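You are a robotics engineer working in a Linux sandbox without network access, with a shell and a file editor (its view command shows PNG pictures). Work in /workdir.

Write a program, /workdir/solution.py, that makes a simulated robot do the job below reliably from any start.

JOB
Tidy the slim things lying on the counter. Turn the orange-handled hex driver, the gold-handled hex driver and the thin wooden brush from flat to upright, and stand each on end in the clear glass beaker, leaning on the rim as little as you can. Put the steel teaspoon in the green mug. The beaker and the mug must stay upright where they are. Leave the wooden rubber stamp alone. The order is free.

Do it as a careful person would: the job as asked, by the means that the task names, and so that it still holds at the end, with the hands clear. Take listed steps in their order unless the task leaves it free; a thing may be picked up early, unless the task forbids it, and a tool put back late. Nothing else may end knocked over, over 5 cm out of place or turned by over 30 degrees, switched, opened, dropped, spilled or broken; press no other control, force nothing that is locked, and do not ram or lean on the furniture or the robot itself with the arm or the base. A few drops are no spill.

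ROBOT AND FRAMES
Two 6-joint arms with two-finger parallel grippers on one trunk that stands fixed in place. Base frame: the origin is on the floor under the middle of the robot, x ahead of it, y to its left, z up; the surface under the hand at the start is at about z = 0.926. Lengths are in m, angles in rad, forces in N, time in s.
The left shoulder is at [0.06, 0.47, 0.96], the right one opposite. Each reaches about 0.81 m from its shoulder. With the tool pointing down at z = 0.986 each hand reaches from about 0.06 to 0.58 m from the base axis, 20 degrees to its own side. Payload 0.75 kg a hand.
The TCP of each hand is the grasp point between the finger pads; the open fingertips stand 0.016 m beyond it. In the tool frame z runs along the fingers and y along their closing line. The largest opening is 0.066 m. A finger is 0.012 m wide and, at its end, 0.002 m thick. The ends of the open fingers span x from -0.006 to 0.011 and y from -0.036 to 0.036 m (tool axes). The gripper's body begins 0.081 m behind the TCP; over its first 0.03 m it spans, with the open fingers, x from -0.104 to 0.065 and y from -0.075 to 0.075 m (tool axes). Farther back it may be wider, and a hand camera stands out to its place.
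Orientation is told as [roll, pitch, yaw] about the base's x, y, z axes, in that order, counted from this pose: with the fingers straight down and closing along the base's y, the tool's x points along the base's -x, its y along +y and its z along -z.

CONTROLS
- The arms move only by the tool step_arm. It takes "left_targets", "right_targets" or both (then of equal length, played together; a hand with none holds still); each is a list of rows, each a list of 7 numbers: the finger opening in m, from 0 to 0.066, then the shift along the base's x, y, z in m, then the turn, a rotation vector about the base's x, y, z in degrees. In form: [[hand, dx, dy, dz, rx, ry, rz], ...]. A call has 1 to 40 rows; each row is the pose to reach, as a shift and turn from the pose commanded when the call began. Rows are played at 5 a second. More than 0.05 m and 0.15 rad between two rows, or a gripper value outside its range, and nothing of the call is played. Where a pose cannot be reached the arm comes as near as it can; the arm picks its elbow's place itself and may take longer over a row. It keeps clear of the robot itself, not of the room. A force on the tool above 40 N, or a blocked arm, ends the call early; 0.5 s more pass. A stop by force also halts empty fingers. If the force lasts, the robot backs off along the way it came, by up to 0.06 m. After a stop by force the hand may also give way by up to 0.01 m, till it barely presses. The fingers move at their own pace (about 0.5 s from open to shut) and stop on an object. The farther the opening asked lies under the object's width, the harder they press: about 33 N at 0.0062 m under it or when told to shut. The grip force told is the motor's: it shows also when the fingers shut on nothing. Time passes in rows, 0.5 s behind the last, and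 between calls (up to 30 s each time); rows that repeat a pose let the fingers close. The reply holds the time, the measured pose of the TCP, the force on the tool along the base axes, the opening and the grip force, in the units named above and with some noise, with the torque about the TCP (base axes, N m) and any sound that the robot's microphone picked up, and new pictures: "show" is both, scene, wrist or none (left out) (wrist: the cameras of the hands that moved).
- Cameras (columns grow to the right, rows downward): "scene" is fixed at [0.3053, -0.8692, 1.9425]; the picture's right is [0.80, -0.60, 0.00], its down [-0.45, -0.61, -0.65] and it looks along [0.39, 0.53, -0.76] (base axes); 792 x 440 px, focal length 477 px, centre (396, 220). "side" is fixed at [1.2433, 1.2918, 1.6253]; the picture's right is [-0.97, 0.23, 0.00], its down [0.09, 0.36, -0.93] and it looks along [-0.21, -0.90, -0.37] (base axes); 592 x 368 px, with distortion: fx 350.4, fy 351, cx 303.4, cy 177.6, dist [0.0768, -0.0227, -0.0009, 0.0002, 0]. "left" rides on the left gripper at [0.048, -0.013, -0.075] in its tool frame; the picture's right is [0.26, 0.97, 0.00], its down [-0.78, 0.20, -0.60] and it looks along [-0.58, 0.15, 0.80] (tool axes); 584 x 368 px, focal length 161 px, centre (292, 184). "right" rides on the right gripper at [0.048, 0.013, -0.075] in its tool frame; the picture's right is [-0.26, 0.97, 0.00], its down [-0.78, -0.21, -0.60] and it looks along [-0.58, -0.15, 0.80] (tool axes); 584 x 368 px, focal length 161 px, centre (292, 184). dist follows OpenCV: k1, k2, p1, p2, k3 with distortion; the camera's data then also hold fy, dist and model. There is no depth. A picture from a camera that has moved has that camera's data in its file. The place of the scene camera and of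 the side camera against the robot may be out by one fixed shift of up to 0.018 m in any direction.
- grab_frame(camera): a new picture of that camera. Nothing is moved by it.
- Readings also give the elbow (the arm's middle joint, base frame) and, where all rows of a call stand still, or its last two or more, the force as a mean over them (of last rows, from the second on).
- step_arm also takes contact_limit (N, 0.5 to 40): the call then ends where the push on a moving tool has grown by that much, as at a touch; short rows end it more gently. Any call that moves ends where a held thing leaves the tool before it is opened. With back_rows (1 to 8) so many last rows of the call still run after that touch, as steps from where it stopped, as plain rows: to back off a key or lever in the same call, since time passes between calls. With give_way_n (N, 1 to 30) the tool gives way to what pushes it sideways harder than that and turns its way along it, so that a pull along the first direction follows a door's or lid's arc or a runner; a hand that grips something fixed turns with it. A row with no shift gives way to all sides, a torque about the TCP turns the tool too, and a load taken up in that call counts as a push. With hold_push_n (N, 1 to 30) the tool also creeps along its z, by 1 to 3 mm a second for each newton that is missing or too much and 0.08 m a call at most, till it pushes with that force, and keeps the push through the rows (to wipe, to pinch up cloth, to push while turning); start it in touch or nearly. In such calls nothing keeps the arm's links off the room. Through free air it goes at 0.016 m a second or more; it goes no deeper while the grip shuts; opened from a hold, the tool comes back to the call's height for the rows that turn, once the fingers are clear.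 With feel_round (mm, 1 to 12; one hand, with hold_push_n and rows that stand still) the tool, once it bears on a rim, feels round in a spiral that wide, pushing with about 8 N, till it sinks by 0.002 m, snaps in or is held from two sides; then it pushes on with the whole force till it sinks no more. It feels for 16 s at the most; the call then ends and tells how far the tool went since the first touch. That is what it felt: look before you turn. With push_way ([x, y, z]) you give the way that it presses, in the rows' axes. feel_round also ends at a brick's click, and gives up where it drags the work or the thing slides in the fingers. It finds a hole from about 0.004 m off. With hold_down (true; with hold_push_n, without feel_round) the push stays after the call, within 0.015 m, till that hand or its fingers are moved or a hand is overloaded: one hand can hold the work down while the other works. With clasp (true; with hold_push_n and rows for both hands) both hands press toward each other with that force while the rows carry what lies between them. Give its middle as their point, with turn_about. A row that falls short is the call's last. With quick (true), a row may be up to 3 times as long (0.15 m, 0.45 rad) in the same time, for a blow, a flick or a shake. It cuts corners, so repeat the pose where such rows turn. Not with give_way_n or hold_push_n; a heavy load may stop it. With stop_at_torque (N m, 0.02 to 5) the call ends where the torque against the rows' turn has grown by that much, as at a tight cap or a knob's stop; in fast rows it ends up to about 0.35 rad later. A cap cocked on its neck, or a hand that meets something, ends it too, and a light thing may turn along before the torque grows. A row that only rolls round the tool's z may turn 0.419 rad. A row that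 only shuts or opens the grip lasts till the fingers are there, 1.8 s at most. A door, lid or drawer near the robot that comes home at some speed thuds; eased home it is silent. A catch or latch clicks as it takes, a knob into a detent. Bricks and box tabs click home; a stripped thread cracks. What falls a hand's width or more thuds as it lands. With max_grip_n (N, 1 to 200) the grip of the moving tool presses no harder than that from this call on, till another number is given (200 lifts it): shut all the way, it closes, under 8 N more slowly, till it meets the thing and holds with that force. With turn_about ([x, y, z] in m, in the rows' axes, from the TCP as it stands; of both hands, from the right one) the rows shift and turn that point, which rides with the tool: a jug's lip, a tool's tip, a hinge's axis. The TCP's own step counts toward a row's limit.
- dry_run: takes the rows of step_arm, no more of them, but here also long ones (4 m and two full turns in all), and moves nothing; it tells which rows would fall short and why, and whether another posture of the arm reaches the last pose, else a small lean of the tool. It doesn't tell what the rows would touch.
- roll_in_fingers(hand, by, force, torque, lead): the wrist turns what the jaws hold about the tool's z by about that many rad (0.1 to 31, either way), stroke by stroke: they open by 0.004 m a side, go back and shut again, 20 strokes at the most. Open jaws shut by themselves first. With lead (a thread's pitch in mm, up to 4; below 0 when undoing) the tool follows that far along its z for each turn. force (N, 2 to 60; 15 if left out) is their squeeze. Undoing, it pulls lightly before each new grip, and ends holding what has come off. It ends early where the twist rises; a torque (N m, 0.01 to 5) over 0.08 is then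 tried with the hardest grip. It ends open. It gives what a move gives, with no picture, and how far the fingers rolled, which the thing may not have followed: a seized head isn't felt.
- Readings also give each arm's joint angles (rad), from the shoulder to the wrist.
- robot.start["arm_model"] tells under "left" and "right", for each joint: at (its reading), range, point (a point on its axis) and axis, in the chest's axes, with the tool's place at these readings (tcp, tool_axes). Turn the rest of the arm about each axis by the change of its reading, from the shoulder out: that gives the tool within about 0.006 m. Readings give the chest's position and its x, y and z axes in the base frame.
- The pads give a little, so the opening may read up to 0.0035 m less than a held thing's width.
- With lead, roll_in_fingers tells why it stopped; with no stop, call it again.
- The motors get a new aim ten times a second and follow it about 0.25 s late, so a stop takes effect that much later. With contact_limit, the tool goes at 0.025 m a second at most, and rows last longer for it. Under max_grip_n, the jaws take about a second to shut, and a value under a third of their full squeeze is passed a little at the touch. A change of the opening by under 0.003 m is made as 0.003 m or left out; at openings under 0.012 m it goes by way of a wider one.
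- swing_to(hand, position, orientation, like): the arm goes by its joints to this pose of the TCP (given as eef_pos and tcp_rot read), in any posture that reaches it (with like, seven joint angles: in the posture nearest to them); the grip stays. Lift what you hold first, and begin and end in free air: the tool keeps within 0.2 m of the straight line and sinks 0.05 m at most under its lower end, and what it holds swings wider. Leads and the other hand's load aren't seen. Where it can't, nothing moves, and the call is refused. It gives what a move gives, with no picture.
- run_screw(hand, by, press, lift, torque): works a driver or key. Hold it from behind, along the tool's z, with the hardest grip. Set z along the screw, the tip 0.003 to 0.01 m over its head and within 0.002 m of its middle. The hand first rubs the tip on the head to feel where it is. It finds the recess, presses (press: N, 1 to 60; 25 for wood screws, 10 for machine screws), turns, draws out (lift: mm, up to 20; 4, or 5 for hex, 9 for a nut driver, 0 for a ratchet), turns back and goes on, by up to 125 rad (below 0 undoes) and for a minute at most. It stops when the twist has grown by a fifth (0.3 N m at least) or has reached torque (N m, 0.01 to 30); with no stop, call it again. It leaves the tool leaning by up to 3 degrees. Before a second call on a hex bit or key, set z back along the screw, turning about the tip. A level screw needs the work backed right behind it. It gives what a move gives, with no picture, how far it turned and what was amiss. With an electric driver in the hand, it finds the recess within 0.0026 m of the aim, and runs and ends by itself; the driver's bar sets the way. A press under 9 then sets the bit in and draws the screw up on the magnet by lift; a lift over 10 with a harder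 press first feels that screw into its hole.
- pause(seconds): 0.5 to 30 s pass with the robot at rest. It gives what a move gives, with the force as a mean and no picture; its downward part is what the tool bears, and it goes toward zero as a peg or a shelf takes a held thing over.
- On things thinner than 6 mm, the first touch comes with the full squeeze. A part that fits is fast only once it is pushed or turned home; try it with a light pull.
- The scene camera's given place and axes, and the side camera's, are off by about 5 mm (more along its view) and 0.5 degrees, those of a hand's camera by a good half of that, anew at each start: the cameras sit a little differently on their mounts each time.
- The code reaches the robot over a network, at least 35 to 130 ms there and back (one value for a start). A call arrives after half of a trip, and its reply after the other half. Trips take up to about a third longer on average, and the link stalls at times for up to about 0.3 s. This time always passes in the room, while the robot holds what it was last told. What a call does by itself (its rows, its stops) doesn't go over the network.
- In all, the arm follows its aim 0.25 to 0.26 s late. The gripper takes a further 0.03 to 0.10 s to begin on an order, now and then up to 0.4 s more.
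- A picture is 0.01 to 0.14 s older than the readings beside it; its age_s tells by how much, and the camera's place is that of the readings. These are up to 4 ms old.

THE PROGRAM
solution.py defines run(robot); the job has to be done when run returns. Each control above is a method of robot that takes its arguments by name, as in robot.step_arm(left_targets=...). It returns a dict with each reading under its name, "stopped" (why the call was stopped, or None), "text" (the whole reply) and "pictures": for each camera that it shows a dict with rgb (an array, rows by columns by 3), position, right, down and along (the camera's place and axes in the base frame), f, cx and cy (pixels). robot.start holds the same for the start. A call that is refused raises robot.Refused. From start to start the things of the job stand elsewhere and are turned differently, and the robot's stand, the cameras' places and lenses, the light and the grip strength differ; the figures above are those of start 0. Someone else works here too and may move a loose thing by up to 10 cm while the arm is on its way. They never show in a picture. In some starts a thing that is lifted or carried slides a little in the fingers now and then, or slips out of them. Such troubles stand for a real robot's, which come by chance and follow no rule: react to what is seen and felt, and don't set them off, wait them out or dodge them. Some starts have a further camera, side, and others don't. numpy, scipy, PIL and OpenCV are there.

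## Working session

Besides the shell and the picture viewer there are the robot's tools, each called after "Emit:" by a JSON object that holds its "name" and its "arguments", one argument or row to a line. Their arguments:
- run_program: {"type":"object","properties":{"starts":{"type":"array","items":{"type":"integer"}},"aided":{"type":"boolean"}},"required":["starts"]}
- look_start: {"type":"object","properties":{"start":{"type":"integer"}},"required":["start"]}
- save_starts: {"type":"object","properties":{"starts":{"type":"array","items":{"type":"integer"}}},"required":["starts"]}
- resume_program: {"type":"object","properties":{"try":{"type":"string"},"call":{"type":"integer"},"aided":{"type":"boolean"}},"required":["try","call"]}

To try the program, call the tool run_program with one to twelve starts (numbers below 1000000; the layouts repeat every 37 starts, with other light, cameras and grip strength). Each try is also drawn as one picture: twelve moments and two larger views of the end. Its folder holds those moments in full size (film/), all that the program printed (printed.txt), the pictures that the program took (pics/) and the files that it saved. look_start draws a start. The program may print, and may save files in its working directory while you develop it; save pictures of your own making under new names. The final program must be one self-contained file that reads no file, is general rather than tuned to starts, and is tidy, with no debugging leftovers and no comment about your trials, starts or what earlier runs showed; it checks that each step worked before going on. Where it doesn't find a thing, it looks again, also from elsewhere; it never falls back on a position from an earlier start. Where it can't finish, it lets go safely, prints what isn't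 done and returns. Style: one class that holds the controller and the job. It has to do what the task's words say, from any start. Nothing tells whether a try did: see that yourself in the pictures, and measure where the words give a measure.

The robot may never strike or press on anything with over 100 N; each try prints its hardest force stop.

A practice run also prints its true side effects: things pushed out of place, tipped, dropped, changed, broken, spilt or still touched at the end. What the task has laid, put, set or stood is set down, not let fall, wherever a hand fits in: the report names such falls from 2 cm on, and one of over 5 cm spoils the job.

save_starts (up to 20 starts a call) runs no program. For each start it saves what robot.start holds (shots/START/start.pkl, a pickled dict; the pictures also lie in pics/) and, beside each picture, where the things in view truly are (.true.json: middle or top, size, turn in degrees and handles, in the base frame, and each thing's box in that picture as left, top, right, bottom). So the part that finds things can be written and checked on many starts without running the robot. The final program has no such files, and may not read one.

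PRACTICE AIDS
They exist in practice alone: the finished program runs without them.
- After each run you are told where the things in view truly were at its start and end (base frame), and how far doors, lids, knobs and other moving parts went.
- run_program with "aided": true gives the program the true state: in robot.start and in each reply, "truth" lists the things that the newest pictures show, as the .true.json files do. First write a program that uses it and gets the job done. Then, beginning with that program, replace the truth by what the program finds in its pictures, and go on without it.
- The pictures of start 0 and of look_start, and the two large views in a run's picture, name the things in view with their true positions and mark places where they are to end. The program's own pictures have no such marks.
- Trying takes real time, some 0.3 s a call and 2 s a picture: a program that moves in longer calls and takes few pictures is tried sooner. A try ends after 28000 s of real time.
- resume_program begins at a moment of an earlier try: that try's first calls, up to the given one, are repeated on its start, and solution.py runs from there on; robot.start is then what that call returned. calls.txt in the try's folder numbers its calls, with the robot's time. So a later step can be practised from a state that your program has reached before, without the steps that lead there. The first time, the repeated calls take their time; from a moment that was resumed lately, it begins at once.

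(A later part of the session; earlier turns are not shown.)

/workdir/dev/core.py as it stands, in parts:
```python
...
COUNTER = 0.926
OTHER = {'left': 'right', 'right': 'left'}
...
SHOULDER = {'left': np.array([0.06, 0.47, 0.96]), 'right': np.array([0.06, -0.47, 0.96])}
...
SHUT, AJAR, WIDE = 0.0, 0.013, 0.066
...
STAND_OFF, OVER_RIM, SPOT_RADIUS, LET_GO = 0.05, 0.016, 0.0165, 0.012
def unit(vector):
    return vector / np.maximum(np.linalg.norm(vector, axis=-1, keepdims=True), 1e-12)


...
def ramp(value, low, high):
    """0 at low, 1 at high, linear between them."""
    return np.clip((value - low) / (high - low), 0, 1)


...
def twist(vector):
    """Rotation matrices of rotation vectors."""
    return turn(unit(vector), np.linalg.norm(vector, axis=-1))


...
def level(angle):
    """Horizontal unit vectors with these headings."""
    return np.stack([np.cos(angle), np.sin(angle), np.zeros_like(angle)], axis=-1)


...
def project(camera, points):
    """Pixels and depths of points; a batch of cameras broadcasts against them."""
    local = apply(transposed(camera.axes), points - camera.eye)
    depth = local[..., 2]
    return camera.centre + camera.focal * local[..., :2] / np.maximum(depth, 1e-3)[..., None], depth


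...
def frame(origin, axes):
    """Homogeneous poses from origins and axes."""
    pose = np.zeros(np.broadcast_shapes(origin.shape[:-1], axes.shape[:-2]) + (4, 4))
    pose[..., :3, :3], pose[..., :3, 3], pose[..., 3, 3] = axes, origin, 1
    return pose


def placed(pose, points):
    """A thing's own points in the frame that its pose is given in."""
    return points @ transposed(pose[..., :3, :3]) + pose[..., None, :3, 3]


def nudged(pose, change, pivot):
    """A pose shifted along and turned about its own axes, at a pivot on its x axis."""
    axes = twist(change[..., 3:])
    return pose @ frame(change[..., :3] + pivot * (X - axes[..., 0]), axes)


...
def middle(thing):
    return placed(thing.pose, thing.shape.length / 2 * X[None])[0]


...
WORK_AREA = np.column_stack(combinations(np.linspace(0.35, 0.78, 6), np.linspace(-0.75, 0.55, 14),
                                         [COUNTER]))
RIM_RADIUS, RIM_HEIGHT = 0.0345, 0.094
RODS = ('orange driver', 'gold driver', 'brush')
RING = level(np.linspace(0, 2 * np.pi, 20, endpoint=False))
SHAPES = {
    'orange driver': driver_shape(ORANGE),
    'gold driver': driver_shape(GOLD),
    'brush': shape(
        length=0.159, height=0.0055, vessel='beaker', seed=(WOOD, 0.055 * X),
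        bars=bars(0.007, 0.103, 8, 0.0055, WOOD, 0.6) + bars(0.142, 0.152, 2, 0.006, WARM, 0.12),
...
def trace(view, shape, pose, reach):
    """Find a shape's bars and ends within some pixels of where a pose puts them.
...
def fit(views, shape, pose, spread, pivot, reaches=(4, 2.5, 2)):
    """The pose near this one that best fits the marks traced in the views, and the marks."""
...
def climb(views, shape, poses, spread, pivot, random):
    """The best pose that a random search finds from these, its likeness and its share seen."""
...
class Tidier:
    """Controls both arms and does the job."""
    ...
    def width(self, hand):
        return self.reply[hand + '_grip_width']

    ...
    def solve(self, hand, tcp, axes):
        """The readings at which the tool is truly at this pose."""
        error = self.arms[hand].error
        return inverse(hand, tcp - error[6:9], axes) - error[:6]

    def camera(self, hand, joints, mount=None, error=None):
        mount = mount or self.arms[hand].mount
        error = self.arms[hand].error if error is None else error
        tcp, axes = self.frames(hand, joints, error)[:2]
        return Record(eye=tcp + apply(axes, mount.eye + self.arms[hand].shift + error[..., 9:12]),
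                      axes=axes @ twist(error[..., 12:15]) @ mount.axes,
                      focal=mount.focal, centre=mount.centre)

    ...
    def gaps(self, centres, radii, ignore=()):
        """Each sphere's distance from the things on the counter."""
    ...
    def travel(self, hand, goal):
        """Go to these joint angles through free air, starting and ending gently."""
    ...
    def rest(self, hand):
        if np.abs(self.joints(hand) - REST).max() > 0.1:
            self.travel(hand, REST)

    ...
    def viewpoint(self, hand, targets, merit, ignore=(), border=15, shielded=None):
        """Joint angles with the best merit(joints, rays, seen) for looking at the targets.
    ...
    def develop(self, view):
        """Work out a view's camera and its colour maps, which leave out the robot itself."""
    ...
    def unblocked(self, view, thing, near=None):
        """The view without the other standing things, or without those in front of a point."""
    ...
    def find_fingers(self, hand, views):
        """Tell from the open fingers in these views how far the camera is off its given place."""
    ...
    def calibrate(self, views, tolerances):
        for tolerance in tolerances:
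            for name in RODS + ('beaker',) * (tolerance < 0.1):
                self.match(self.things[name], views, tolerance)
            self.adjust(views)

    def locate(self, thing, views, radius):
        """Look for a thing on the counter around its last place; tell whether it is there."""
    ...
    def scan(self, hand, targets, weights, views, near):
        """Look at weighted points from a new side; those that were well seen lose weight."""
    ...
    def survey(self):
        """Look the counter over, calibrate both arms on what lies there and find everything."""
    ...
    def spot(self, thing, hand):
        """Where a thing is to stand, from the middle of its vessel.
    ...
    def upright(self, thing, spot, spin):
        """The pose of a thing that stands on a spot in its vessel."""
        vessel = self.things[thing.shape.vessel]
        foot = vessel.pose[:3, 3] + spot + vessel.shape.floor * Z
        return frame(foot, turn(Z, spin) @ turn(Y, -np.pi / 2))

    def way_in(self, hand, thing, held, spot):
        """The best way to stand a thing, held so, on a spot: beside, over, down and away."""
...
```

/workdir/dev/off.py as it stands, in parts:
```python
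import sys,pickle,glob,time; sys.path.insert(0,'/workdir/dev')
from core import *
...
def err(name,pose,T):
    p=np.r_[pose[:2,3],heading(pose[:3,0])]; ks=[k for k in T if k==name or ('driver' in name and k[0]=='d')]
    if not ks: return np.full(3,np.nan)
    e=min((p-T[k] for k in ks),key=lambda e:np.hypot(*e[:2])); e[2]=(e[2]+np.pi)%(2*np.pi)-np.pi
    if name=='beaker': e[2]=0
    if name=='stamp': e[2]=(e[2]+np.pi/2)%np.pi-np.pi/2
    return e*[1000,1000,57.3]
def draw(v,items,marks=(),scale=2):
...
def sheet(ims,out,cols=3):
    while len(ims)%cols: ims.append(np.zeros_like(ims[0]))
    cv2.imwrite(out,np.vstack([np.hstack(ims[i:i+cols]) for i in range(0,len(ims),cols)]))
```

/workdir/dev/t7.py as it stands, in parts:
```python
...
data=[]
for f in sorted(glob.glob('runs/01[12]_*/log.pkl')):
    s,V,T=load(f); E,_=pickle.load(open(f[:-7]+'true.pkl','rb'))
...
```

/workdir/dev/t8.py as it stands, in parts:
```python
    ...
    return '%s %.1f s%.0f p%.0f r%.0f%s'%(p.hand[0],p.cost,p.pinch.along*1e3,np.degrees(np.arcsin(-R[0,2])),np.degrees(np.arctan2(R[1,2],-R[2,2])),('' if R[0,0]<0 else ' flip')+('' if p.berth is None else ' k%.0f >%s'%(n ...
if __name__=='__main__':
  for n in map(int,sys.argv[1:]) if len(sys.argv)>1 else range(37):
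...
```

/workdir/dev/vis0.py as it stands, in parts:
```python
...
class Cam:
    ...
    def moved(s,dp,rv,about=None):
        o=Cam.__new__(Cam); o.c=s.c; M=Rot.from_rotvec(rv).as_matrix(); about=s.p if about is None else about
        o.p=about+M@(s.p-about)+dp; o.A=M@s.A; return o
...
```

```bash
cd /workdir; cat > src/f_job.py <<'EOF'

    # Keeping track of things

    def refresh(self, views):
        """Check that the things in close view are where they were, and follow any that moved."""
        for thing in self.things.values():
            if thing.state != ('lying' if thing.shape.length else 'standing'):
                continue
            close = [self.unblocked(view, thing) for view in views
                     if np.linalg.norm(view.camera.eye - middle(thing)) < 0.4]
            if close:
                spread = np.array([0.002, 0.002, 0, 0, 0, 0.02])
                _, like, seen = climb(close, thing.shape, thing.pose[None], spread,
                                      thing.shape.length / 2, self.random)
                if like < 0.25 and seen > 0.7 and not self.locate(thing, views, 0.12):
                    thing.state = 'lost'

    def search(self, thing):
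        """Look for a lost thing from ever new sides, first around its last place."""
        centre = self.middle if thing.pose is None else middle(thing)
        distance = np.linalg.norm((WORK_AREA - centre)[:, :2], axis=1)
        weights, views = 0.03 + np.exp(-(distance / 0.15) ** 2), []
        for _ in range(8):
            hand = min(OTHER, key=lambda hand: np.linalg.norm(WORK_AREA[np.argmax(weights)]
                                                              - SHOULDER[hand]))
            self.rest(OTHER[hand])
            weights = self.scan(hand, WORK_AREA, weights, views, 0.25)
            if self.locate(thing, views, 0.8):
                if len(views) > 1:
                    return
                distance = np.linalg.norm((WORK_AREA - middle(thing))[:, :2], axis=1)
                weights = 0.01 + np.exp(-(distance / 0.12) ** 2)
            thing.state = 'lost'
        raise RuntimeError('it is not to be seen')

    def measure(self, hand, views):
        """Find how the load sits in the fingers; tell whether it was seen there."""
        load = self.arms[hand].load
        shape, tool = load.thing.shape, frame(*self.tool(hand))
        pose = tool @ load.pose
        views = [self.unblocked(view, load.thing, pose[:3, 3]) for view in views]
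        spread = np.array([0.004, 0.001, 0.002, 0, 0.05, 0.015])
        slips = self.random.normal(0, [3, 1, 1, 0, 5, 1], (1000, 6)) * np.linspace(0, 1, 1000)[:, None]
        pose, like, seen = climb(views, shape, nudged(pose, slips * spread, load.along), spread,
                                 load.along, self.random)
        load.like = like, seen
        if like < 0.4 or seen < 0.3:
            return False
        load.thing.pose = fit(views, shape, pose, spread, load.along)[0]
        load.pose = np.linalg.inv(tool) @ load.thing.pose
        return True

    def inspect(self, thing, views):
        """Find how a thing stands in its vessel; tell whether it was seen there."""
        shape, vessel = thing.shape, self.things[thing.shape.vessel]
        count = 4000
        feet, tops = (radius * np.sqrt(self.random.random((count, 1)))
                      * level(self.random.uniform(0, 2 * np.pi, count)) for radius in (0.025, 0.033))
        axis = unit(tops - feet + (RIM_HEIGHT - vessel.shape.floor) * Z)
        lean = twist(unit(np.cross(Z, axis)) * np.arccos(axis[:, 2:]))
        poses = self.upright(thing, feet, self.random.uniform(0, 2 * np.pi, count))
        poses[:, :3, :3] = lean @ poses[:, :3, :3]
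        if thing.state == 'standing':
            poses[0] = thing.pose
        views = [self.unblocked(view, thing, middle(vessel)) for view in views]
        spread = np.array([0.0005, 0.002, 0.002, 0, 0.03, 0.03])
        pose, like, seen = climb(views, shape, poses, spread, shape.length / 3, self.random)
        thing.like = like, seen
        if like < 0.4 or seen < 0.3:
            return False
        thing.pose, thing.state = fit(views, shape, pose, spread, shape.length / 3)[0], 'standing'
        return True

    # The job

    def move_tool(self, hand, tool, back=0.0, **manner):
        """Glide to a tool pose, or to so far behind it."""
        self.glide(hand, tool[:3, 3] - back * tool[:3, 2], tool[:3, :3], **manner)

    def approach(self, hand, tool, back=0.0):
        """Travel to a tool pose, or to so far behind it."""
        self.travel(hand, self.solve(hand, tool[:3, 3] - back * tool[:3, 2], tool[:3, :3]))

    def pick(self, hand, thing, pinch):
        """Pinch a lying thing, looking again on the way down, and lift it."""
        arm = self.arms[hand]
        self.grip(hand, max(pinch.opening, 0.036))
        self.approach(hand, thing.pose @ pinch.tool, STAND_OFF)
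        for back in (0.02, 0.004, None):
            expected, views = thing.pose, [self.snapshot(hand)]
            if not self.locate(thing, views, 0.12 if back == 0.02 else 0.01):
                thing.state = 'lost'
                raise RuntimeError('it is not where it was')
            if back == 0.02:
                self.refresh(views)
            ends = np.outer([0, thing.shape.length], X)
            if np.linalg.norm(placed(thing.pose, ends) - placed(expected, ends), axis=1).max() > 0.02:
                raise RuntimeError('it has been moved')
            if back is not None:
                arm.opening = pinch.opening + (0.01 if back == 0.02 else 0)
                self.move_tool(hand, thing.pose @ pinch.tool, back, settle=True)
        tool = thing.pose @ pinch.tool
        self.glide(hand, tool[:3, 3] - 0.003 * Z, tool[:3, :3], step=0.003, settle=True)
        self.glide(hand, self.tool(hand)[0] + 0.0007 * Z)
        self.grip(hand, SHUT)
        if not pinch.width / 3 < self.width(hand) < pinch.width + 0.004:
            raise RuntimeError('the fingers missed it')
        thing.state = 'held'
        arm.load = Record(thing=thing, pose=pinch.held, along=pinch.along, width=self.width(hand))
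        self.glide(hand, self.tool(hand)[0] + 0.03 * Z - 0.025 * tool[:3, 2])
        self.measure(hand, [self.snapshot(hand)])

    def let_go(self, hand, state):
        """Open the fingers a little and draw them back."""
        load = self.arms[hand].load
        load.thing.pose, load.thing.state = frame(*self.tool(hand)) @ load.pose, state
        self.arms[hand].load = None
        self.grip(hand, max(load.width + LET_GO, AJAR))
        self.move_tool(hand, frame(*self.tool(hand)), STAND_OFF, step=0.006)

    def lay(self, hand, berth, laid):
        """Lay the load on the counter, with the tool at the given pose in the thing's frame."""
        thing, tool = self.arms[hand].load.thing, berth @ laid
        self.approach(hand, tool, STAND_OFF)
        self.refresh([self.snapshot(hand)])
        bulk = thing.shape.bulk
        if self.gaps(placed(berth, bulk[:, :3]), bulk[:, 3]).min() < 0.01:
            raise RuntimeError('its berth is taken')
        self.move_tool(hand, tool, 0.012, settle=True)
        self.move_tool(hand, tool, 0.001, step=0.003, settle=True)
        self.let_go(hand, 'lying')
        thing.pose = berth
        if not self.locate(thing, [self.snapshot(hand)], 0.05):
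            thing.state = 'lost'

    def watch(self, hand, vessel, poses, across):
        """Aim a hand's camera at a vessel and at a slim thing in these poses, the last one in it."""
        centre = vessel.pose[:3, 3]
        handle = placed(poses[::-1], np.outer([0.005, 0.04, 0.08], X)).reshape(-1, 3)
        rim = centre + RIM_HEIGHT * Z + RIM_RADIUS * RING[::5]
        targets = np.r_[handle[:3], rim, handle[3:], [centre]]

        def merit(joints, rays, seen):
            distance = np.linalg.norm(rays[:, 3:7].mean(axis=1), axis=-1)
            sight = unit(rays[:, 3:7].mean(axis=1))
            return (seen.mean(axis=1) ** 2 * np.minimum(1, 0.2 / distance) * ramp(distance, 0.1, 0.17)
                    * (0.5 + np.abs(sight @ across)) * ramp(-sight[:, 2], 0.2, 0.55))

        self.grip(hand, WIDE)
        self.travel(hand, self.viewpoint(hand, targets, merit, [vessel.name], 20, 7))

    def look_in(self, hand, vessel):
        """See the vessel and the load with both hands' cameras; tell how far the vessel has moved."""
        views, before = [self.snapshot(OTHER[hand]), self.snapshot(hand)], vessel.pose[:3, 3]
        if not self.locate(vessel, views, 0.12):
            raise RuntimeError(f'the {vessel.name} is not to be seen')
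        if not self.measure(hand, views):
            raise RuntimeError('it is not to be seen in the fingers')
        return np.linalg.norm(vessel.pose[:3, 3] - before)

    def insert(self, hand):
        """Turn the load upright, lower it into its vessel by sight and let go just over the floor."""
        arm, load = self.arms[hand], self.arms[hand].load
        thing, vessel = load.thing, self.things[load.thing.shape.vessel]
        for attempt in range(4):
            way = self.way_in(hand, thing, load.pose, self.spot(thing, hand))
            if way.cost == np.inf or attempt == 3:
                raise RuntimeError(f'no way into the {vessel.name}')
            joints = self.solve(hand, way.tools[:, :3, 3], way.tools[:, :3, :3])
            if attempt and np.abs(joints[0] - self.joints(hand)).max() < 0.3:
                break
            self.travel(hand, joints[0])
            arm.booked = list(joints[[1, 3, 2]])
            self.watch(OTHER[hand], vessel, way.tools[:3] @ load.pose, way.tools[2, :3, 1])
            arm.booked = []
            self.look_in(hand, vessel)
        top = RIM_HEIGHT + OVER_RIM - vessel.shape.floor
        for height in (top, 0.05, 0.012, 0.0012):
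            for _ in range(5):
                goal = self.upright(thing, way.spot + height * Z, way.spin)
                self.move_tool(hand, goal @ np.linalg.inv(load.pose), step=0.006, settle=True)
                self.look_in(hand, vessel)
                miss = thing.pose[:3, 3] - self.upright(thing, way.spot + height * Z, 0.0)[:3, 3]
                print('   h', height, (miss * 1000).round(1), np.degrees(thing.pose[:2, 0]).round(1),
                      np.round(load.like, 2), np.round(vessel.like, 2))
                if (np.linalg.norm(miss[:2]) < 0.0025 and abs(miss[2]) < 0.0012 + 0.25 * height
                        and np.linalg.norm(thing.pose[:2, 0]) < np.radians(1.5 + 20 * height)):
                    break
        self.let_go(hand, 'standing')
        if not self.inspect(thing, [self.snapshot(OTHER[hand]), self.snapshot(hand)]):
            print('not seen in vessel', thing.like)
        print('  stands', (thing.pose[:3, 3] - vessel.pose[:3, 3]).round(4), np.degrees(thing.pose[:2, 0]).round(1), thing.like)

    def advance(self, thing):
        """Take a thing one step further: find it, shift it or put it in its vessel."""
        for needed in (self.things[thing.shape.vessel], thing):
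            if needed.state == 'lost':
                self.search(needed)
        plan = self.plan(thing)
        if plan.cost == np.inf:
            raise RuntimeError('no hand can get at it')
        self.rest(OTHER[plan.hand])
        self.pick(plan.hand, thing, plan.pinch)
        if plan.berth is None:
            self.insert(plan.hand)
        else:
            self.lay(plan.hand, plan.berth, plan.pinch.laid)

    def recover(self):
        for hand, arm in self.arms.items():
            arm.booked = []
            if arm.load:
                raise SystemError('holding')
            if self.tool(hand)[0][2] < COUNTER + 0.04:
                self.grip(hand, max(self.width(hand) + LET_GO, AJAR))
                self.move_tool(hand, frame(*self.tool(hand)), STAND_OFF)

    def work(self):
        self.survey()
        for name in (*RODS, 'spoon'):
            thing = self.things[name]
            for _ in range(5):
                if thing.state == 'standing':
                    break
                try:
                    self.advance(thing)
                except RuntimeError as trouble:
                    print(f'{name}: {trouble}')
                    self.recover()
        for hand in OTHER:
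            self.rest(hand)


def run(robot):
    Tidier(robot).work()
EOF
cat > dev/rec.py <<'EOF'
"""development wrapper: logs calls, pictures and internal state"""
import pickle, copy, time, traceback, inspect, sys
import numpy as np
def wrap(ns, robot):
    T=ns['Tidier']; log=[]; calls=[]; out=open('trace.txt','w')
    class Proxy:
        start=robot.start; Refused=robot.Refused
        def __getattr__(self,name):
            def call(**k):
                try: r=getattr(robot,name)(**k)
                except Exception as e:
                    calls.append((name,k,None,str(e))); raise
                calls.append((name,k,r,None)); return r
            return call
    def note(*a): print(len(calls),*a,file=out,flush=True)
    def state(s):
        return dict(arms={h:dict(error=a.error.copy(),shift=a.shift.copy(),load=None if not a.load else dict(name=a.load.thing.name,**{k:copy.deepcopy(v) for k,v in vars(a.load).items() if k!='thing'})) for h,a in s.arms.items()},
                    things={n:(t.state,None if t.pose is None else t.pose.copy()) for n,t in s.things.items()},reply={k:v for k,v in s.reply.items() if k!='pictures'})
    class D(T):
        def snapshot(s,hand):
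            v=T.snapshot(s,hand); log.append(dict(kind='snap',call=len(calls)-1,hand=hand,where=[f.function for f in inspect.stack(0)[1:4]],**state(s))); v.index=len(log)-1; return v
        def glide(s,hand,tcp,axes=None,**k):
            T.glide(s,hand,tcp,axes,**k); p,R=s.tool(hand)
            note('glide',hand,tcp.round(3),'err',((p-tcp)*1e3).round(1),'' if axes is None else np.degrees(ns['rotation_vector'](R@axes.T)).round(1),'tipz %.1f'%((p+R@ns['FINGERTIP'])[2]*1e3-926),'F',s.reply[hand+'_wrist_force'])
        def grip(s,hand,o):
            T.grip(s,hand,o); p,R=s.tool(hand); note('grip',hand,round(o,4),s.width(hand),'tipz %.1f'%((p+R@ns['FINGERTIP'])[2]*1e3-926))
        def plan(s,thing):
            p=T.plan(s,thing)
            if np.isfinite(p.cost):
                R=p.pinch.tool[:3,:3]; note('plan',thing.name,p.hand,'%.1f s%.0f p%.0f r%.0f'%(p.cost,p.pinch.along*1e3,np.degrees(np.arcsin(-R[0,2])),np.degrees(np.arctan2(R[1,2],-R[2,2]))),'flip'*int(R[0,0]>0),None if p.berth is None else p.berth[:2,3].round(2))
            return p
    for fn in ('locate','measure','inspect'):
        def make(fn):
            def f(s,a,views,*r):
                ok=getattr(T,fn)(s,a,views,*r); t=s.arms[a].load.thing if fn=='measure' else a
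                like=getattr(s.arms[a].load if fn=='measure' else a,'like',(0,0))
                log.append(dict(kind=fn,name=t.name,ok=ok,views=[v.index for v in views],like=like,args=r,**state(s)))
                extra=''
                if fn=='measure':
                    L=s.arms[a].load; g=np.linalg.inv(L.pose)@np.r_[ns['FINGERTIP'],1]; extra='tip in thing %s pitch %.1f yaw %.1f'%((g[:3]*1e3).round(1),np.degrees(np.arcsin(-L.pose[2,0])),np.degrees(L.pose[1,0]))
                elif t.pose is not None: extra='%s %s'%(t.pose[:3,3].round(4),t.pose[:3,0].round(3))
                note('#%d'%(len(log)-1),fn,t.name,ok,np.round(like,2),extra); return ok
            return f
        setattr(D,fn,make(fn))
    s=D(Proxy())
    try: s.work()
    except Exception: traceback.print_exc(file=sys.stdout)
    finally:
        log.append(dict(kind='end',**state(s)))
        pickle.dump(dict(log=log,calls=calls,start=robot.start),open('log.pkl','wb'))
EOF
cat > dev/build.sh <<'EOF'
cd /workdir/src; (cat a_geometry.py; echo; echo; cat b_vision.py; echo; echo; cat c_motion.py; cat d_*.py e_*.py f_*.py 2>/dev/null) > /workdir/dev/core.py
cd /workdir; cp dev/core.py solution.py
if [ "$1" != final ]; then cat >> solution.py <<'EOT'


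def run(robot):
    import sys
    sys.path.insert(0, '/workdir/dev')
    import rec
    rec.wrap(globals(), robot)
EOT
fi
EOF
cp solution.py dev/survey_solution.py; sh dev/build.sh; export OMP_NUM_THREADS=1; python - <<'EOF'
import sys; sys.path.insert(0,'/workdir/dev')
from off import *
np.set_printoptions(suppress=True,linewidth=200)
for f in sorted(glob.glob('runs/01[12]_*/log.pkl'))[:15]:
    t=time.time(); s,V,T=load(f); W=[v for v in V if v.tag!='wide']
    for h in OTHER:
        s.find_fingers(h,[v for v in V if v.tag=='wide' and v.hand==h])
    for v in W: s.develop(v)
    s.calibrate(W[:6],[0.17]); s.calibrate(W,[0.17,0.06,0.025]); out=[]
    for n in ('mug', 'beaker', *RODS, 'stamp', 'spoon'):
        th=s.things[n]; ok=s.locate(th,W,0.8); p=th.pose
        out.append(f"{n[:3]} {th.like[0]:.2f} {err(n,p,T).round(0).astype(int).tolist() if ok and (n in T or 'dri' in n) else ok}")
    print(f[14:-8],'%.0fs'%(time.time()-t),' '.join(out).replace(', ',','),flush=True)
EOF
```

```text
0 14s mug 0.74 [-6,3,-7] bea 0.89 [-7,6,0] ora 0.94 [-7,3,0] gol 0.96 [-8,2,0] bru 1.00 [-6,2,0] sta 0.96 [-2,3,0] spo 0.98 [-3,1,0]
22 11s mug 0.80 [4,3,107] bea 0.91 [5,-2,0] ora 0.87 [3,1,0] gol 0.95 [2,1,-1] bru 0.98 [3,-1,-1] sta 0.98 [-2,0,0] spo 0.88 [3,3,0]
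8 11s mug 0.91 [-1,3,-173] bea 0.85 [-7,2,0] ora 0.87 [-4,0,0] gol 0.89 [-3,3,0] bru 1.00 [-3,4,1] sta 0.95 [-4,1,0] spo 0.73 [-1,-1,2]
1 13s mug 0.64 [5,-1,-15] bea 0.89 [9,-3,0] ora 0.88 [5,-2,0] gol 0.89 [6,-2,0] bru 1.00 [-1,-4,0] sta 0.95 [1,-6,0] spo 0.90 [1,-5,0]
10 14s mug 0.86 [-2,0,-11] bea 0.78 [3,1,0] ora 0.85 [-1,-2,0] gol 0.84 [1,1,0] bru 0.93 [1,-4,-1] sta 0.92 [1,-4,0] spo 0.82 [0,-4,1]
11 14s mug 0.66 [-9,4,0] bea 0.84 [-13,4,0] ora 0.79 [-11,4,0] gol 0.80 [-11,4,0] bru 0.89 [-7,8,0] sta 0.85 [-10,2,0] spo 0.78 [-6,1,-1]
14 14s mug 0.69 [-1,1,-15] bea 0.91 [-3,3,0] ora 0.88 [-1,0,0] gol 0.97 [-2,0,-1] bru 1.00 [-4,-1,-1] sta 0.97 [-4,-1,0] spo 0.90 [-2,-1,0]
18 15s mug 0.87 [2,4,-1] bea 0.86 [1,5,0] ora 0.94 [0,2,0] gol 0.96 [0,3,0] bru 1.00 [3,1,0] sta 0.91 [-1,1,0] spo 0.89 [2,1,0]
20 13s mug 0.85 [-2,-3,-8] bea 0.87 [4,-4,0] ora 0.83 [1,-4,-1] gol 0.90 [1,-5,0] bru 0.98 [-2,-1,0] sta 0.97 [-4,-8,0] spo 0.90 [-4,-5,-1]
26 15s mug 0.93 [-2,4,2] bea 0.93 [-3,6,0] ora 0.90 [-5,2,0] gol 0.90 [-2,1,0] bru 0.98 [0,0,0] sta 0.99 [-6,-1,0] spo 0.98 [-2,2,0]
28 13s mug 0.84 [-4,-11,-169] bea 0.92 [-3,-14,0] ora 0.92 [-2,-11,0] gol 0.96 [-1,-10,0] bru 1.00 [1,-7,-1] sta 0.93 [-5,-14,0] spo 0.88 [-5,-10,-1]
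3 14s mug 0.76 [-5,-4,4] bea 0.88 [-7,-6,0] ora 0.92 [-5,-2,0] gol 0.91 [-2,-3,-1] bru 0.98 [-8,-4,0] sta 0.90 [-4,-6,10] spo 0.97 [-6,-4,0]
31 15s mug 0.59 [6,8,-169] bea 0.85 [6,9,0] ora 0.86 [6,4,0] gol 0.88 [5,6,1] bru 1.00 [11,5,0] sta 0.92 [7,4,0] spo 0.62 [110,459,85]
33 14s mug 0.66 [-5,35,-108] bea 0.92 [-1,-1,0] ora 0.98 [-4,-1,0] gol 0.79 [-4,-1,0] bru 0.96 [-4,-1,0] sta 0.97 [-10,-3,0] spo 0.92 [-7,-2,1]
5 14s mug 0.90 [-6,-3,-7] bea 0.84 [-5,1,0] ora 0.90 [-6,-3,0] gol 0.91 [-4,-1,-1] bru 1.00 [-9,-4,0] sta 0.87 [-9,-3,0] spo 0.92 [-5,-5,-1]
```

Emit:
{"name": "run_program", "arguments": {
  "starts": [0],
  "aided": true
}}

```text
start 0: the program ran to its end; ended at 294 s after 173 calls; force stops 0; side effects: lacquer brush is still touched; picture: runs/013_start0/film.png
truly, at the start (base frame, m): hex driver middle [0.569, 0.173, 0.934], turned 116.0 degrees; lab beaker middle [0.531, 0.065, 0.973], turned 107.0 degrees; phone stand middle [1.922, -0.459, 0.936], turned 171.0 degrees; hex driver middle [0.559, 0.346, 0.934], turned 87.0 degrees; lacquer brush middle [0.488, -0.171, 0.931], turned -165.0 degrees; teaspoon middle [0.476, -0.318, 0.933], turned -44.0 degrees; mug middle [0.447, -0.069, 0.973], turned 177.0 degrees
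truly, at the end (base frame, m): hex driver middle [0.548, 0.063, 1.012], turned 176.0 degrees; lab beaker middle [0.53, 0.065, 0.973], turned 107.0 degrees; phone stand middle [1.922, -0.459, 0.936], turned 171.0 degrees; hex driver middle [0.526, 0.082, 1.012], turned -121.0 degrees; lacquer brush middle [0.48, -0.174, 0.985], turned -165.0 degrees; teaspoon middle [0.476, -0.318, 0.933], turned -44.0 degrees; mug middle [0.447, -0.069, 0.973], turned 177.0 degrees; rubber stamp middle [0.7, 0.005, 0.965], turned -180.0 degrees
   h 0.106 [-1.9 -0.4 -1.9] [1.1 0.2] [1.   1.33] [0.96 0.94]
   h 0.05 [-0.5  0.6 -4.9] [ 0.3 -0.5] [1.   1.25] [0.84 1.04]
   h 0.012 [-1.4  0.5 -2.3] [ 0.4 -0.1] [0.98 1.22] [0.63 1.59]
   h 0.0012 [ 1.5 -0.3 -1. ] [-0.3 -0.1] [0.92 1.17] [0.63 1.59]
  stands [ 0.0175 -0.003   0.0048] [ 0.6 -0.1] (np.float64(0.9460678097990911), np.float64(1.4923694427406076))
   h 0.106 [-10.3   6.7 -13.4] [ 6.7 -4.1] [0.86 1.33] [0.79 1.3 ]
   h 0.106 [-3.7  1.9 -2.5] [ 3.2 -1.9] [1.  1.5] [0.9  0.95]
   h 0.106 [ 0.3  1.  -2.3] [ 0.2 -0.1] [1.  1.5] [0.87 0.9 ]
   h 0.05 [-3.4  0.3  0.9] [ 0.8 -0.3] [1.  1.5] [0.86 1.4 ]
   h 0.05 [-1.   1.3 -1.1] [ 0.2 -0.4] [1.  1.5] [0.89 1.45]
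   h 0.012 [-2.6  0.6 -9.5] [0.6 0.4] [0.93 1.42] [0.88 1.65]
   h 0.012 [-0.2  0.7  4.7] [-0.1 -0.6] [0.94 1.5 ] [0.9  1.75]
   h 0.012 [-2.4 -0.6 -6.1] [0.5 0. ] [0.89 1.5 ] [0.89 1.65]
   h 0.012 [ 0.  -0.6  6.4] [0.2 0.5] [0.94 1.5 ] [0.88 1.7 ]
   h 0.012 [-0.4 -0.1 -5.4] [-0.1 -0.1] [0.91 1.42] [0.92 1.65]
   h 0.0012 [ 0.8 -0.6  3. ] [0.  0.3] [0.93 1.33] [0.92 1.6 ]
   h 0.0012 [ 0.7 -0.6 -1.2] [-0.1  0.1] [0.93 1.33] [0.93 1.6 ]
  stands [-0.0044  0.0158  0.0049] [-0.  -0.5] (np.float64(0.8549633798632739), np.float64(1.75))
brush: no way into the beaker
Traceback (most recent call last):
  File "solution.py", line 1412, in work
    self.advance(thing)
    ~~~~~~~~~~~~^^^^^^^
  File "solution.py", line 1391, in advance
    self.insert(plan.hand)
    ~~~~~~~~~~~^^^^^^^^^^^
  File "solution.py", line 1354, in insert
    raise RuntimeError(f'no way into the {vessel.name}')
RuntimeError: no way into the beaker

During handling of the above exception, another exception occurred:

Traceback (most recent call last):
  File "/workdir/dev/rec.py", line 46, in wrap
    try: s.work()
         ~~~~~~^^
  File "solution.py", line 1415, in work
    self.recover()
    ~~~~~~~~~~~~^^
  File "solution.py", line 1399, in recover
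    raise SystemError('holding')
SystemError: holding
```

```bash
cd /workdir; cat runs/013_start0/trace.txt | grep -v "locate beaker" | cut -c1-190
```

```text
21 #6 locate mug True [0.77 1.1 ] [ 0.4719 -0.0735  0.926 ] [-0.383  0.924  0.   ]
21 #8 locate spoon True [0.9  3.01] [ 0.522  -0.3732  0.933 ] [-0.699  0.715  0.   ]
39 #17 locate mug True [0.59 4.28] [ 0.4608 -0.0675  0.926 ] [-0.976  0.216  0.   ]
39 #19 locate orange driver True [0.93 5.76] [0.6375 0.211  0.934 ] [-0.896 -0.444  0.   ]
39 #20 locate gold driver True [0.96 4.12] [0.6362 0.3426 0.934 ] [-0.999  0.055  0.   ]
39 #21 locate brush True [1.   5.03] [ 0.5594 -0.1498  0.9315] [-0.966 -0.259  0.   ]
39 #22 locate stamp True [0.98 6.89] [0.6983 0.0064 0.926 ] [1. 0. 0.]
39 #23 locate spoon True [0.95 6.02] [ 0.5238 -0.3657  0.933 ] [-0.716  0.698  0.   ]
39 plan orange driver left 1.8 s122 p7 r15  None
40 grip left 0.036 0.036 tipz 266.5
42 #25 locate orange driver True [0.94 0.75] [0.6378 0.2113 0.934 ] [-0.896 -0.444  0.   ]
44 glide left [0.519 0.161 0.964] err [-2.   0.5 -1.1] [ 0.2  0.3 -0.1] tipz 20.6 F [21.2, -15.6, 3.1]
45 #27 locate orange driver True [0.91 0.67] [0.638 0.211 0.934] [-0.897 -0.441  0.   ]
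47 glide left [0.523 0.159 0.948] err [ 0.  -0.1  0.3] [-0.1  0.  -0.2] tipz 6.7 F [4.8, -4.0, -6.5]
48 #29 locate orange driver True [0.78 0.42] [0.6369 0.2115 0.934 ] [-0.893 -0.45   0.   ]
50 glide left [0.523 0.157 0.942] err [1.3 1.3 1.6] [-0.  -0.3  0.3] tipz 1.2 F [9.4, -3.8, 17.3]
51 glide left [0.524 0.159 0.944] err [-0.8 -0.4 -0.3]  tipz 1.6 F [-18.2, 15.7, -0.6]
52 grip left 0.0 0.0025 tipz 1.5
53 glide left [0.518 0.161 0.997] err [-0.4 -0.7 -1.4]  tipz 54.0 F [-1.5, 0.5, -9.5]
54 #31 measure orange driver True [0.83 0.5 ] tip in thing [110.9  -1.1  -3.4] pitch 25.2 yaw -1.4
56 grip right 0.066 0.0659 tipz 276.0
59 #35 measure orange driver True [1.   1.25] tip in thing [ 1.207e+02 -1.000e-01 -4.800e+00] pitch 6.4 yaw -1.0
61 grip right 0.066 0.0659 tipz 208.0
64 #39 measure orange driver True [1.   1.33] tip in thing [122.   -0.5  -5.2] pitch 6.4 yaw -0.6
66 glide left [0.54  0.076 1.163] err [ 0.  -1.1 -1.9] [ 0.   0.1 -0.1] tipz 230.1 F [24.3, -11.5, 3.2]
68 #43 measure orange driver True [1.   1.33] tip in thing [122.   -1.   -6.2] pitch 6.5 yaw 0.4
70 glide left [0.54  0.075 1.107] err [ 0.  -0.5 -5.7] [ 0.5  0.2 -0.1] tipz 170.1 F [-18.3, 7.3, -2.9]
72 #47 measure orange driver True [1.   1.25] tip in thing [121.1  -1.6  -6.2] pitch 6.6 yaw 0.5
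74 glide left [0.539 0.074 1.068] err [-0.6  0.1 -1.8] [ 0.1 -0.  -0. ] tipz 135.2 F [22.2, -9.8, -2.8]
76 #51 measure orange driver True [0.98 1.22] tip in thing [121.5  -1.9  -6.3] pitch 6.6 yaw 0.9
78 glide left [0.539 0.074 1.058] err [ 1.6  0.1 -0.8] [ 0.1 -0.2  0.3] tipz 125.9 F [-16.4, 8.7, 1.0]
80 #55 measure orange driver True [0.92 1.17] tip in thing [121.7  -0.9  -5.8] pitch 6.5 yaw 0.8
81 grip left 0.0145 0.0144 tipz 124.9
82 glide left [0.535 0.123 1.062] err [-0.  -0.7 -0.3] [ 0.5 -0.6 -0. ] tipz 130.3 F [18.5, -8.2, -3.5]
84 #58 inspect orange driver True [0.95 1.49] [0.5436 0.0645 0.9308] [ 0.01  -0.002  1.   ]
84 plan gold driver left 0.6 s122 p30 r-7  None
86 grip left 0.036 0.0364 tipz 130.7
88 #60 locate gold driver True [0.98 0.92] [0.6362 0.3429 0.934 ] [-0.998  0.055  0.   ]
90 glide left [0.496 0.347 0.96 ] err [ 0.1  1.1 -0.9] [0.1 0.3 0.3] tipz 19.7 F [-7.4, 1.6, 1.0]
91 #62 locate gold driver True [0.96 0.83] [0.6365 0.343  0.934 ] [-0.999  0.053  0.   ]
93 glide left [0.504 0.348 0.946] err [ 0.8 -0.  -0.7] [ 0.1 -0.2  0.1] tipz 6.3 F [-8.8, 4.5, -0.6]
94 #64 locate gold driver True [0.91 0.67] [0.6343 0.3433 0.934 ] [-0.998  0.057  0.   ]
96 glide left [0.504 0.35  0.94 ] err [ 0.7 -1.9  1.6] [-0.1 -0.4 -0.4] tipz 2.1 F [4.6, -3.9, 9.1]
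97 glide left [0.505 0.348 0.942] err [0.3 1.7 3.9]  tipz 6.7 F [6.4, -3.4, -4.6]
98 grip left 0.0 0.0022 tipz 7.0
99 glide left [0.493 0.348 0.998] err [ 0.4  0.2 -0.7]  tipz 57.9 F [0.9, 0.7, -11.2]
100 #66 measure gold driver True [0.94 0.75] tip in thing [121.1  -0.   -6.6] pitch 46.2 yaw -1.0
102 grip right 0.066 0.0659 tipz 275.4
105 #70 measure gold driver True [0.92 1.33] tip in thing [102.6  -0.7  -7.9] pitch 40.1 yaw -0.2
107 glide left [0.518 0.085 1.152] err [ 0.4  0.6 -0.8] [ 0.1 -0.1 -0. ] tipz 211.7 F [-13.9, 15.1, -8.8]
109 #74 measure gold driver True [0.86 1.33] tip in thing [116.9  -0.4  -4.7] pitch 32.2 yaw -0.2
111 glide left [0.513 0.089 1.165] err [-0.3  0.5 -1.5] [0.1 0.4 0.1] tipz 225.3 F [3.5, -1.1, -4.2]
113 #78 measure gold driver True [1.  1.5] tip in thing [ 1.181e+02  1.000e-01 -2.000e-01] pitch 28.9 yaw -0.4
115 glide left [0.509 0.092 1.165] err [ 0.2 -0.  -2.1] [ 0.5 -0.  -0.1] tipz 225.9 F [0.9, 0.8, -9.7]
117 #82 measure gold driver True [1.  1.5] tip in thing [118.2  -0.7  -0.2] pitch 29.0 yaw 0.1
119 glide left [0.509 0.091 1.109] err [-1.5 -0.5 -2.2] [ 0.2  0.6 -0.3] tipz 169.8 F [1.2, 0.5, -9.5]
121 #86 measure gold driver True [1.  1.5] tip in thing [115.   -1.1  -0.4] pitch 28.7 yaw 0.1
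123 glide left [0.509 0.09  1.106] err [ 0.1  1.  -2.6] [0.6 0.2 0.1] tipz 166.3 F [-10.2, 14.0, -3.7]
125 #90 measure gold driver True [1.  1.5] tip in thing [113.4  -0.7  -0.7] pitch 28.8 yaw 0.3
127 glide left [0.51  0.091 1.066] err [-1.3  0.1 -2. ] [ 0.1  0.4 -0.1] tipz 127.4 F [0.7, 0.7, -7.1]
129 #94 measure gold driver True [0.93 1.42] tip in thing [120.9  -1.8  -1.4] pitch 28.9 yaw 0.9
131 glide left [0.51  0.089 1.074] err [-0.3  0.4  0.7] [0.1 0.  0.2] tipz 137.6 F [0.6, 2.1, -8.8]
133 #98 measure gold driver True [0.94 1.5 ] tip in thing [116.9  -0.8  -0.6] pitch 28.7 yaw 0.4
135 glide left [0.51 0.09 1.07] err [-1.  -0.9 -1.7] [-0.1  0.3 -0.2] tipz 131.1 F [9.1, -12.0, -3.8]
137 #102 measure gold driver True [0.89 1.5 ] tip in thing [121.2  -1.3  -1.3] pitch 28.6 yaw 0.4
139 glide left [0.51  0.09  1.074] err [0.1 0.1 1.5] [-0.1  0.1  0. ] tipz 138.7 F [2.4, -1.3, -7.3]
141 #106 measure gold driver True [0.94 1.5 ] tip in thing [116.3  -1.7  -1. ] pitch 28.7 yaw 0.8
143 glide left [0.51  0.09  1.069] err [-0.2  0.8 -2.1] [0.1 0.2 0.1] tipz 130.2 F [-6.7, 11.7, -2.4]
145 #110 measure gold driver True [0.91 1.42] tip in thing [119.6  -0.6  -1.1] pitch 28.9 yaw 0.7
147 glide left [0.51  0.091 1.062] err [0.9 0.  1.3] [-0.2 -0.2 -0.1] tipz 126.1 F [3.2, -3.5, 5.9]
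149 #114 measure gold driver True [0.93 1.33] tip in thing [117.9  -0.6  -1.2] pitch 28.8 yaw 0.9
151 glide left [0.51  0.091 1.06 ] err [ 0.4 -0.3  3. ] [-0.  -0.3 -0.1] tipz 126.2 F [3.2, -4.0, 10.0]
153 #118 measure gold driver True [0.93 1.33] tip in thing [122.2  -0.7  -1.3] pitch 28.7 yaw 1.0
154 grip left 0.0142 0.0144 tipz 119.2
155 glide left [0.471 0.111 1.081] err [ 0.1 -0.  -0.4] [ 0.1  0.2 -0.1] tipz 143.2 F [12.1, -12.4, -0.7]
157 #121 inspect gold driver True [0.85 1.75] [0.5221 0.0854 0.9309] [-0.    -0.009  1.   ]
157 plan brush right 1.0 s123 p22 r0  None
159 grip right 0.036 0.036 tipz 178.7
161 #123 locate brush True [0.97 0.9 ] [ 0.5568 -0.1505  0.9315] [-0.965 -0.261  0.   ]
163 glide right [ 0.423 -0.187  0.961] err [ 0.4 -1.5 -2.4] [-0.2 -0.2 -0.3] tipz 18.0 F [-10.6, -10.7, -2.1]
164 #125 locate brush True [0.95 0.8 ] [ 0.557  -0.1504  0.9315] [-0.966 -0.259  0.   ]
166 glide right [ 0.429 -0.185  0.946] err [-0.  -0.1 -0.4] [0.  0.1 0.1] tipz 5.2 F [12.9, 10.7, -2.7]
167 #127 locate brush True [0.92 0.7 ] [ 0.557  -0.151   0.9315] [-0.967 -0.256  0.   ]
169 glide right [ 0.431 -0.184  0.94 ] err [0.1 0.2 1.4] [ 0.   0.  -0.3] tipz 0.3 F [-14.2, -9.0, 5.4]
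170 glide right [ 0.431 -0.184  0.942] err [ 1.2 -0.3  0.2]  tipz 1.3 F [2.3, 2.8, -7.5]
171 grip right 0.0 0.013 tipz 1.7
172 glide right [ 0.423 -0.187  0.995] err [-0.5 -0.3 -0.2]  tipz 54.7 F [1.7, 1.6, -8.8]
173 #129 measure brush True [0.92 0.7 ] tip in thing [114.8  -0.   -3.7] pitch 33.3 yaw 1.0
```

```bash
cd /workdir; cat > dev/rp.py <<'EOF'
from off import *
np.set_printoptions(suppress=True,linewidth=200,legacy='1.25')
class Run:
    def __init__(r,name):
        r.dir=glob.glob(f'/workdir/runs/{name}*')[0]; D=pickle.load(open(r.dir+'/log.pkl','rb')); r.log,r.calls,r.start=D['log'],D['calls'],D['start']; r.s=Tidier(r)
    def grab_frame(r,camera): return r.cur
    def restore(r,i):
        e=r.log[i]; s=r.s; s.reply=e['reply']; s.surveyed=True
        for n,(st,p) in e['things'].items(): s.things[n].state=st; s.things[n].pose=None if p is None else p.copy()
        s.footprints=[p for t in s.things.values() if t.pose is not None for p in placed(t.pose,np.outer([0,t.shape.length],X))[:,:2]]
        for h,a in e['arms'].items():
            A=s.arms[h]; A.error=a['error']; A.shift=a['shift']; L=a['load']; A.load=L and Record(thing=s.things[L['name']],**{k:v for k,v in L.items() if k!='name'})
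        return s
    def view(r,i,cal=None):
        s=r.restore(i); e=r.log[i]; r.cur=r.calls[e['call']][2]
        if cal is not None:
            for h,a in r.log[cal]['arms'].items(): s.arms[h].error=a['error']; s.arms[h].shift=a['shift']
        v=s.snapshot(e['hand']); v.truth=r.cur.get('truth'); v.index=i; return v
    def case(r,i):
        "views of entry i and the state before it"
        V=[r.view(j,i) for j in r.log[i]['views']]; return r.restore(i-1),V
    def show(r,i,size=150,scale=3,pose=None,channel=None):
        e=r.log[i]; s,V=r.case(i); n=e['name']; pose=e['things'][n][1] if pose is None else pose
        return [crop(v,n,pose,'#%d %s %s'%(i,e['kind'],np.round(e['like'],2)),size,scale,channel) for v in V]
def crop(v,n,pose,txt='',size=150,scale=3,channel=None):
    sh=SHAPES[n]; c=project(v.camera,placed(pose,(sh.length/2*X+(0 if sh.length else 0.05*Z))[None]))[0][0]
    w=Record(**vars(v))
    if channel is not None: w.rgb=np.repeat((np.nan_to_num(v.maps[channel],nan=0.3).clip(0,1)*255)[...,None],3,2).astype(np.uint8)
    else: w.rgb=np.where(np.isnan(v.maps[0])[...,None],v.rgb//2+[0,0,40],v.rgb).astype(np.uint8)
    im=draw(w,[(n,pose,'')],[trace(v,sh,pose,2.5)] if len(sh.bars) else [],scale)
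    x,y=int(np.clip(c[0]-size/2,0,584-size))*scale,int(np.clip(c[1]-size/2,0,368-size))*scale
    im=im[y:y+size*scale,x:x+size*scale].copy(); cv2.putText(im,txt,(3,12),0,0.45,(0,255,255),1); return im
if __name__=='__main__':
    r=Run(sys.argv[1]); size=int(sys.argv[2]); ims=[im for i in sys.argv[3:] for im in r.show(int(i),size,max(1,450//size))]
    sheet(ims,'/workdir/dev/a.png',min(4,len(ims)))
EOF
export OMP_NUM_THREADS=1; python dev/rp.py 013 220 31 66 70 90 102
```

```text
(no output)
```

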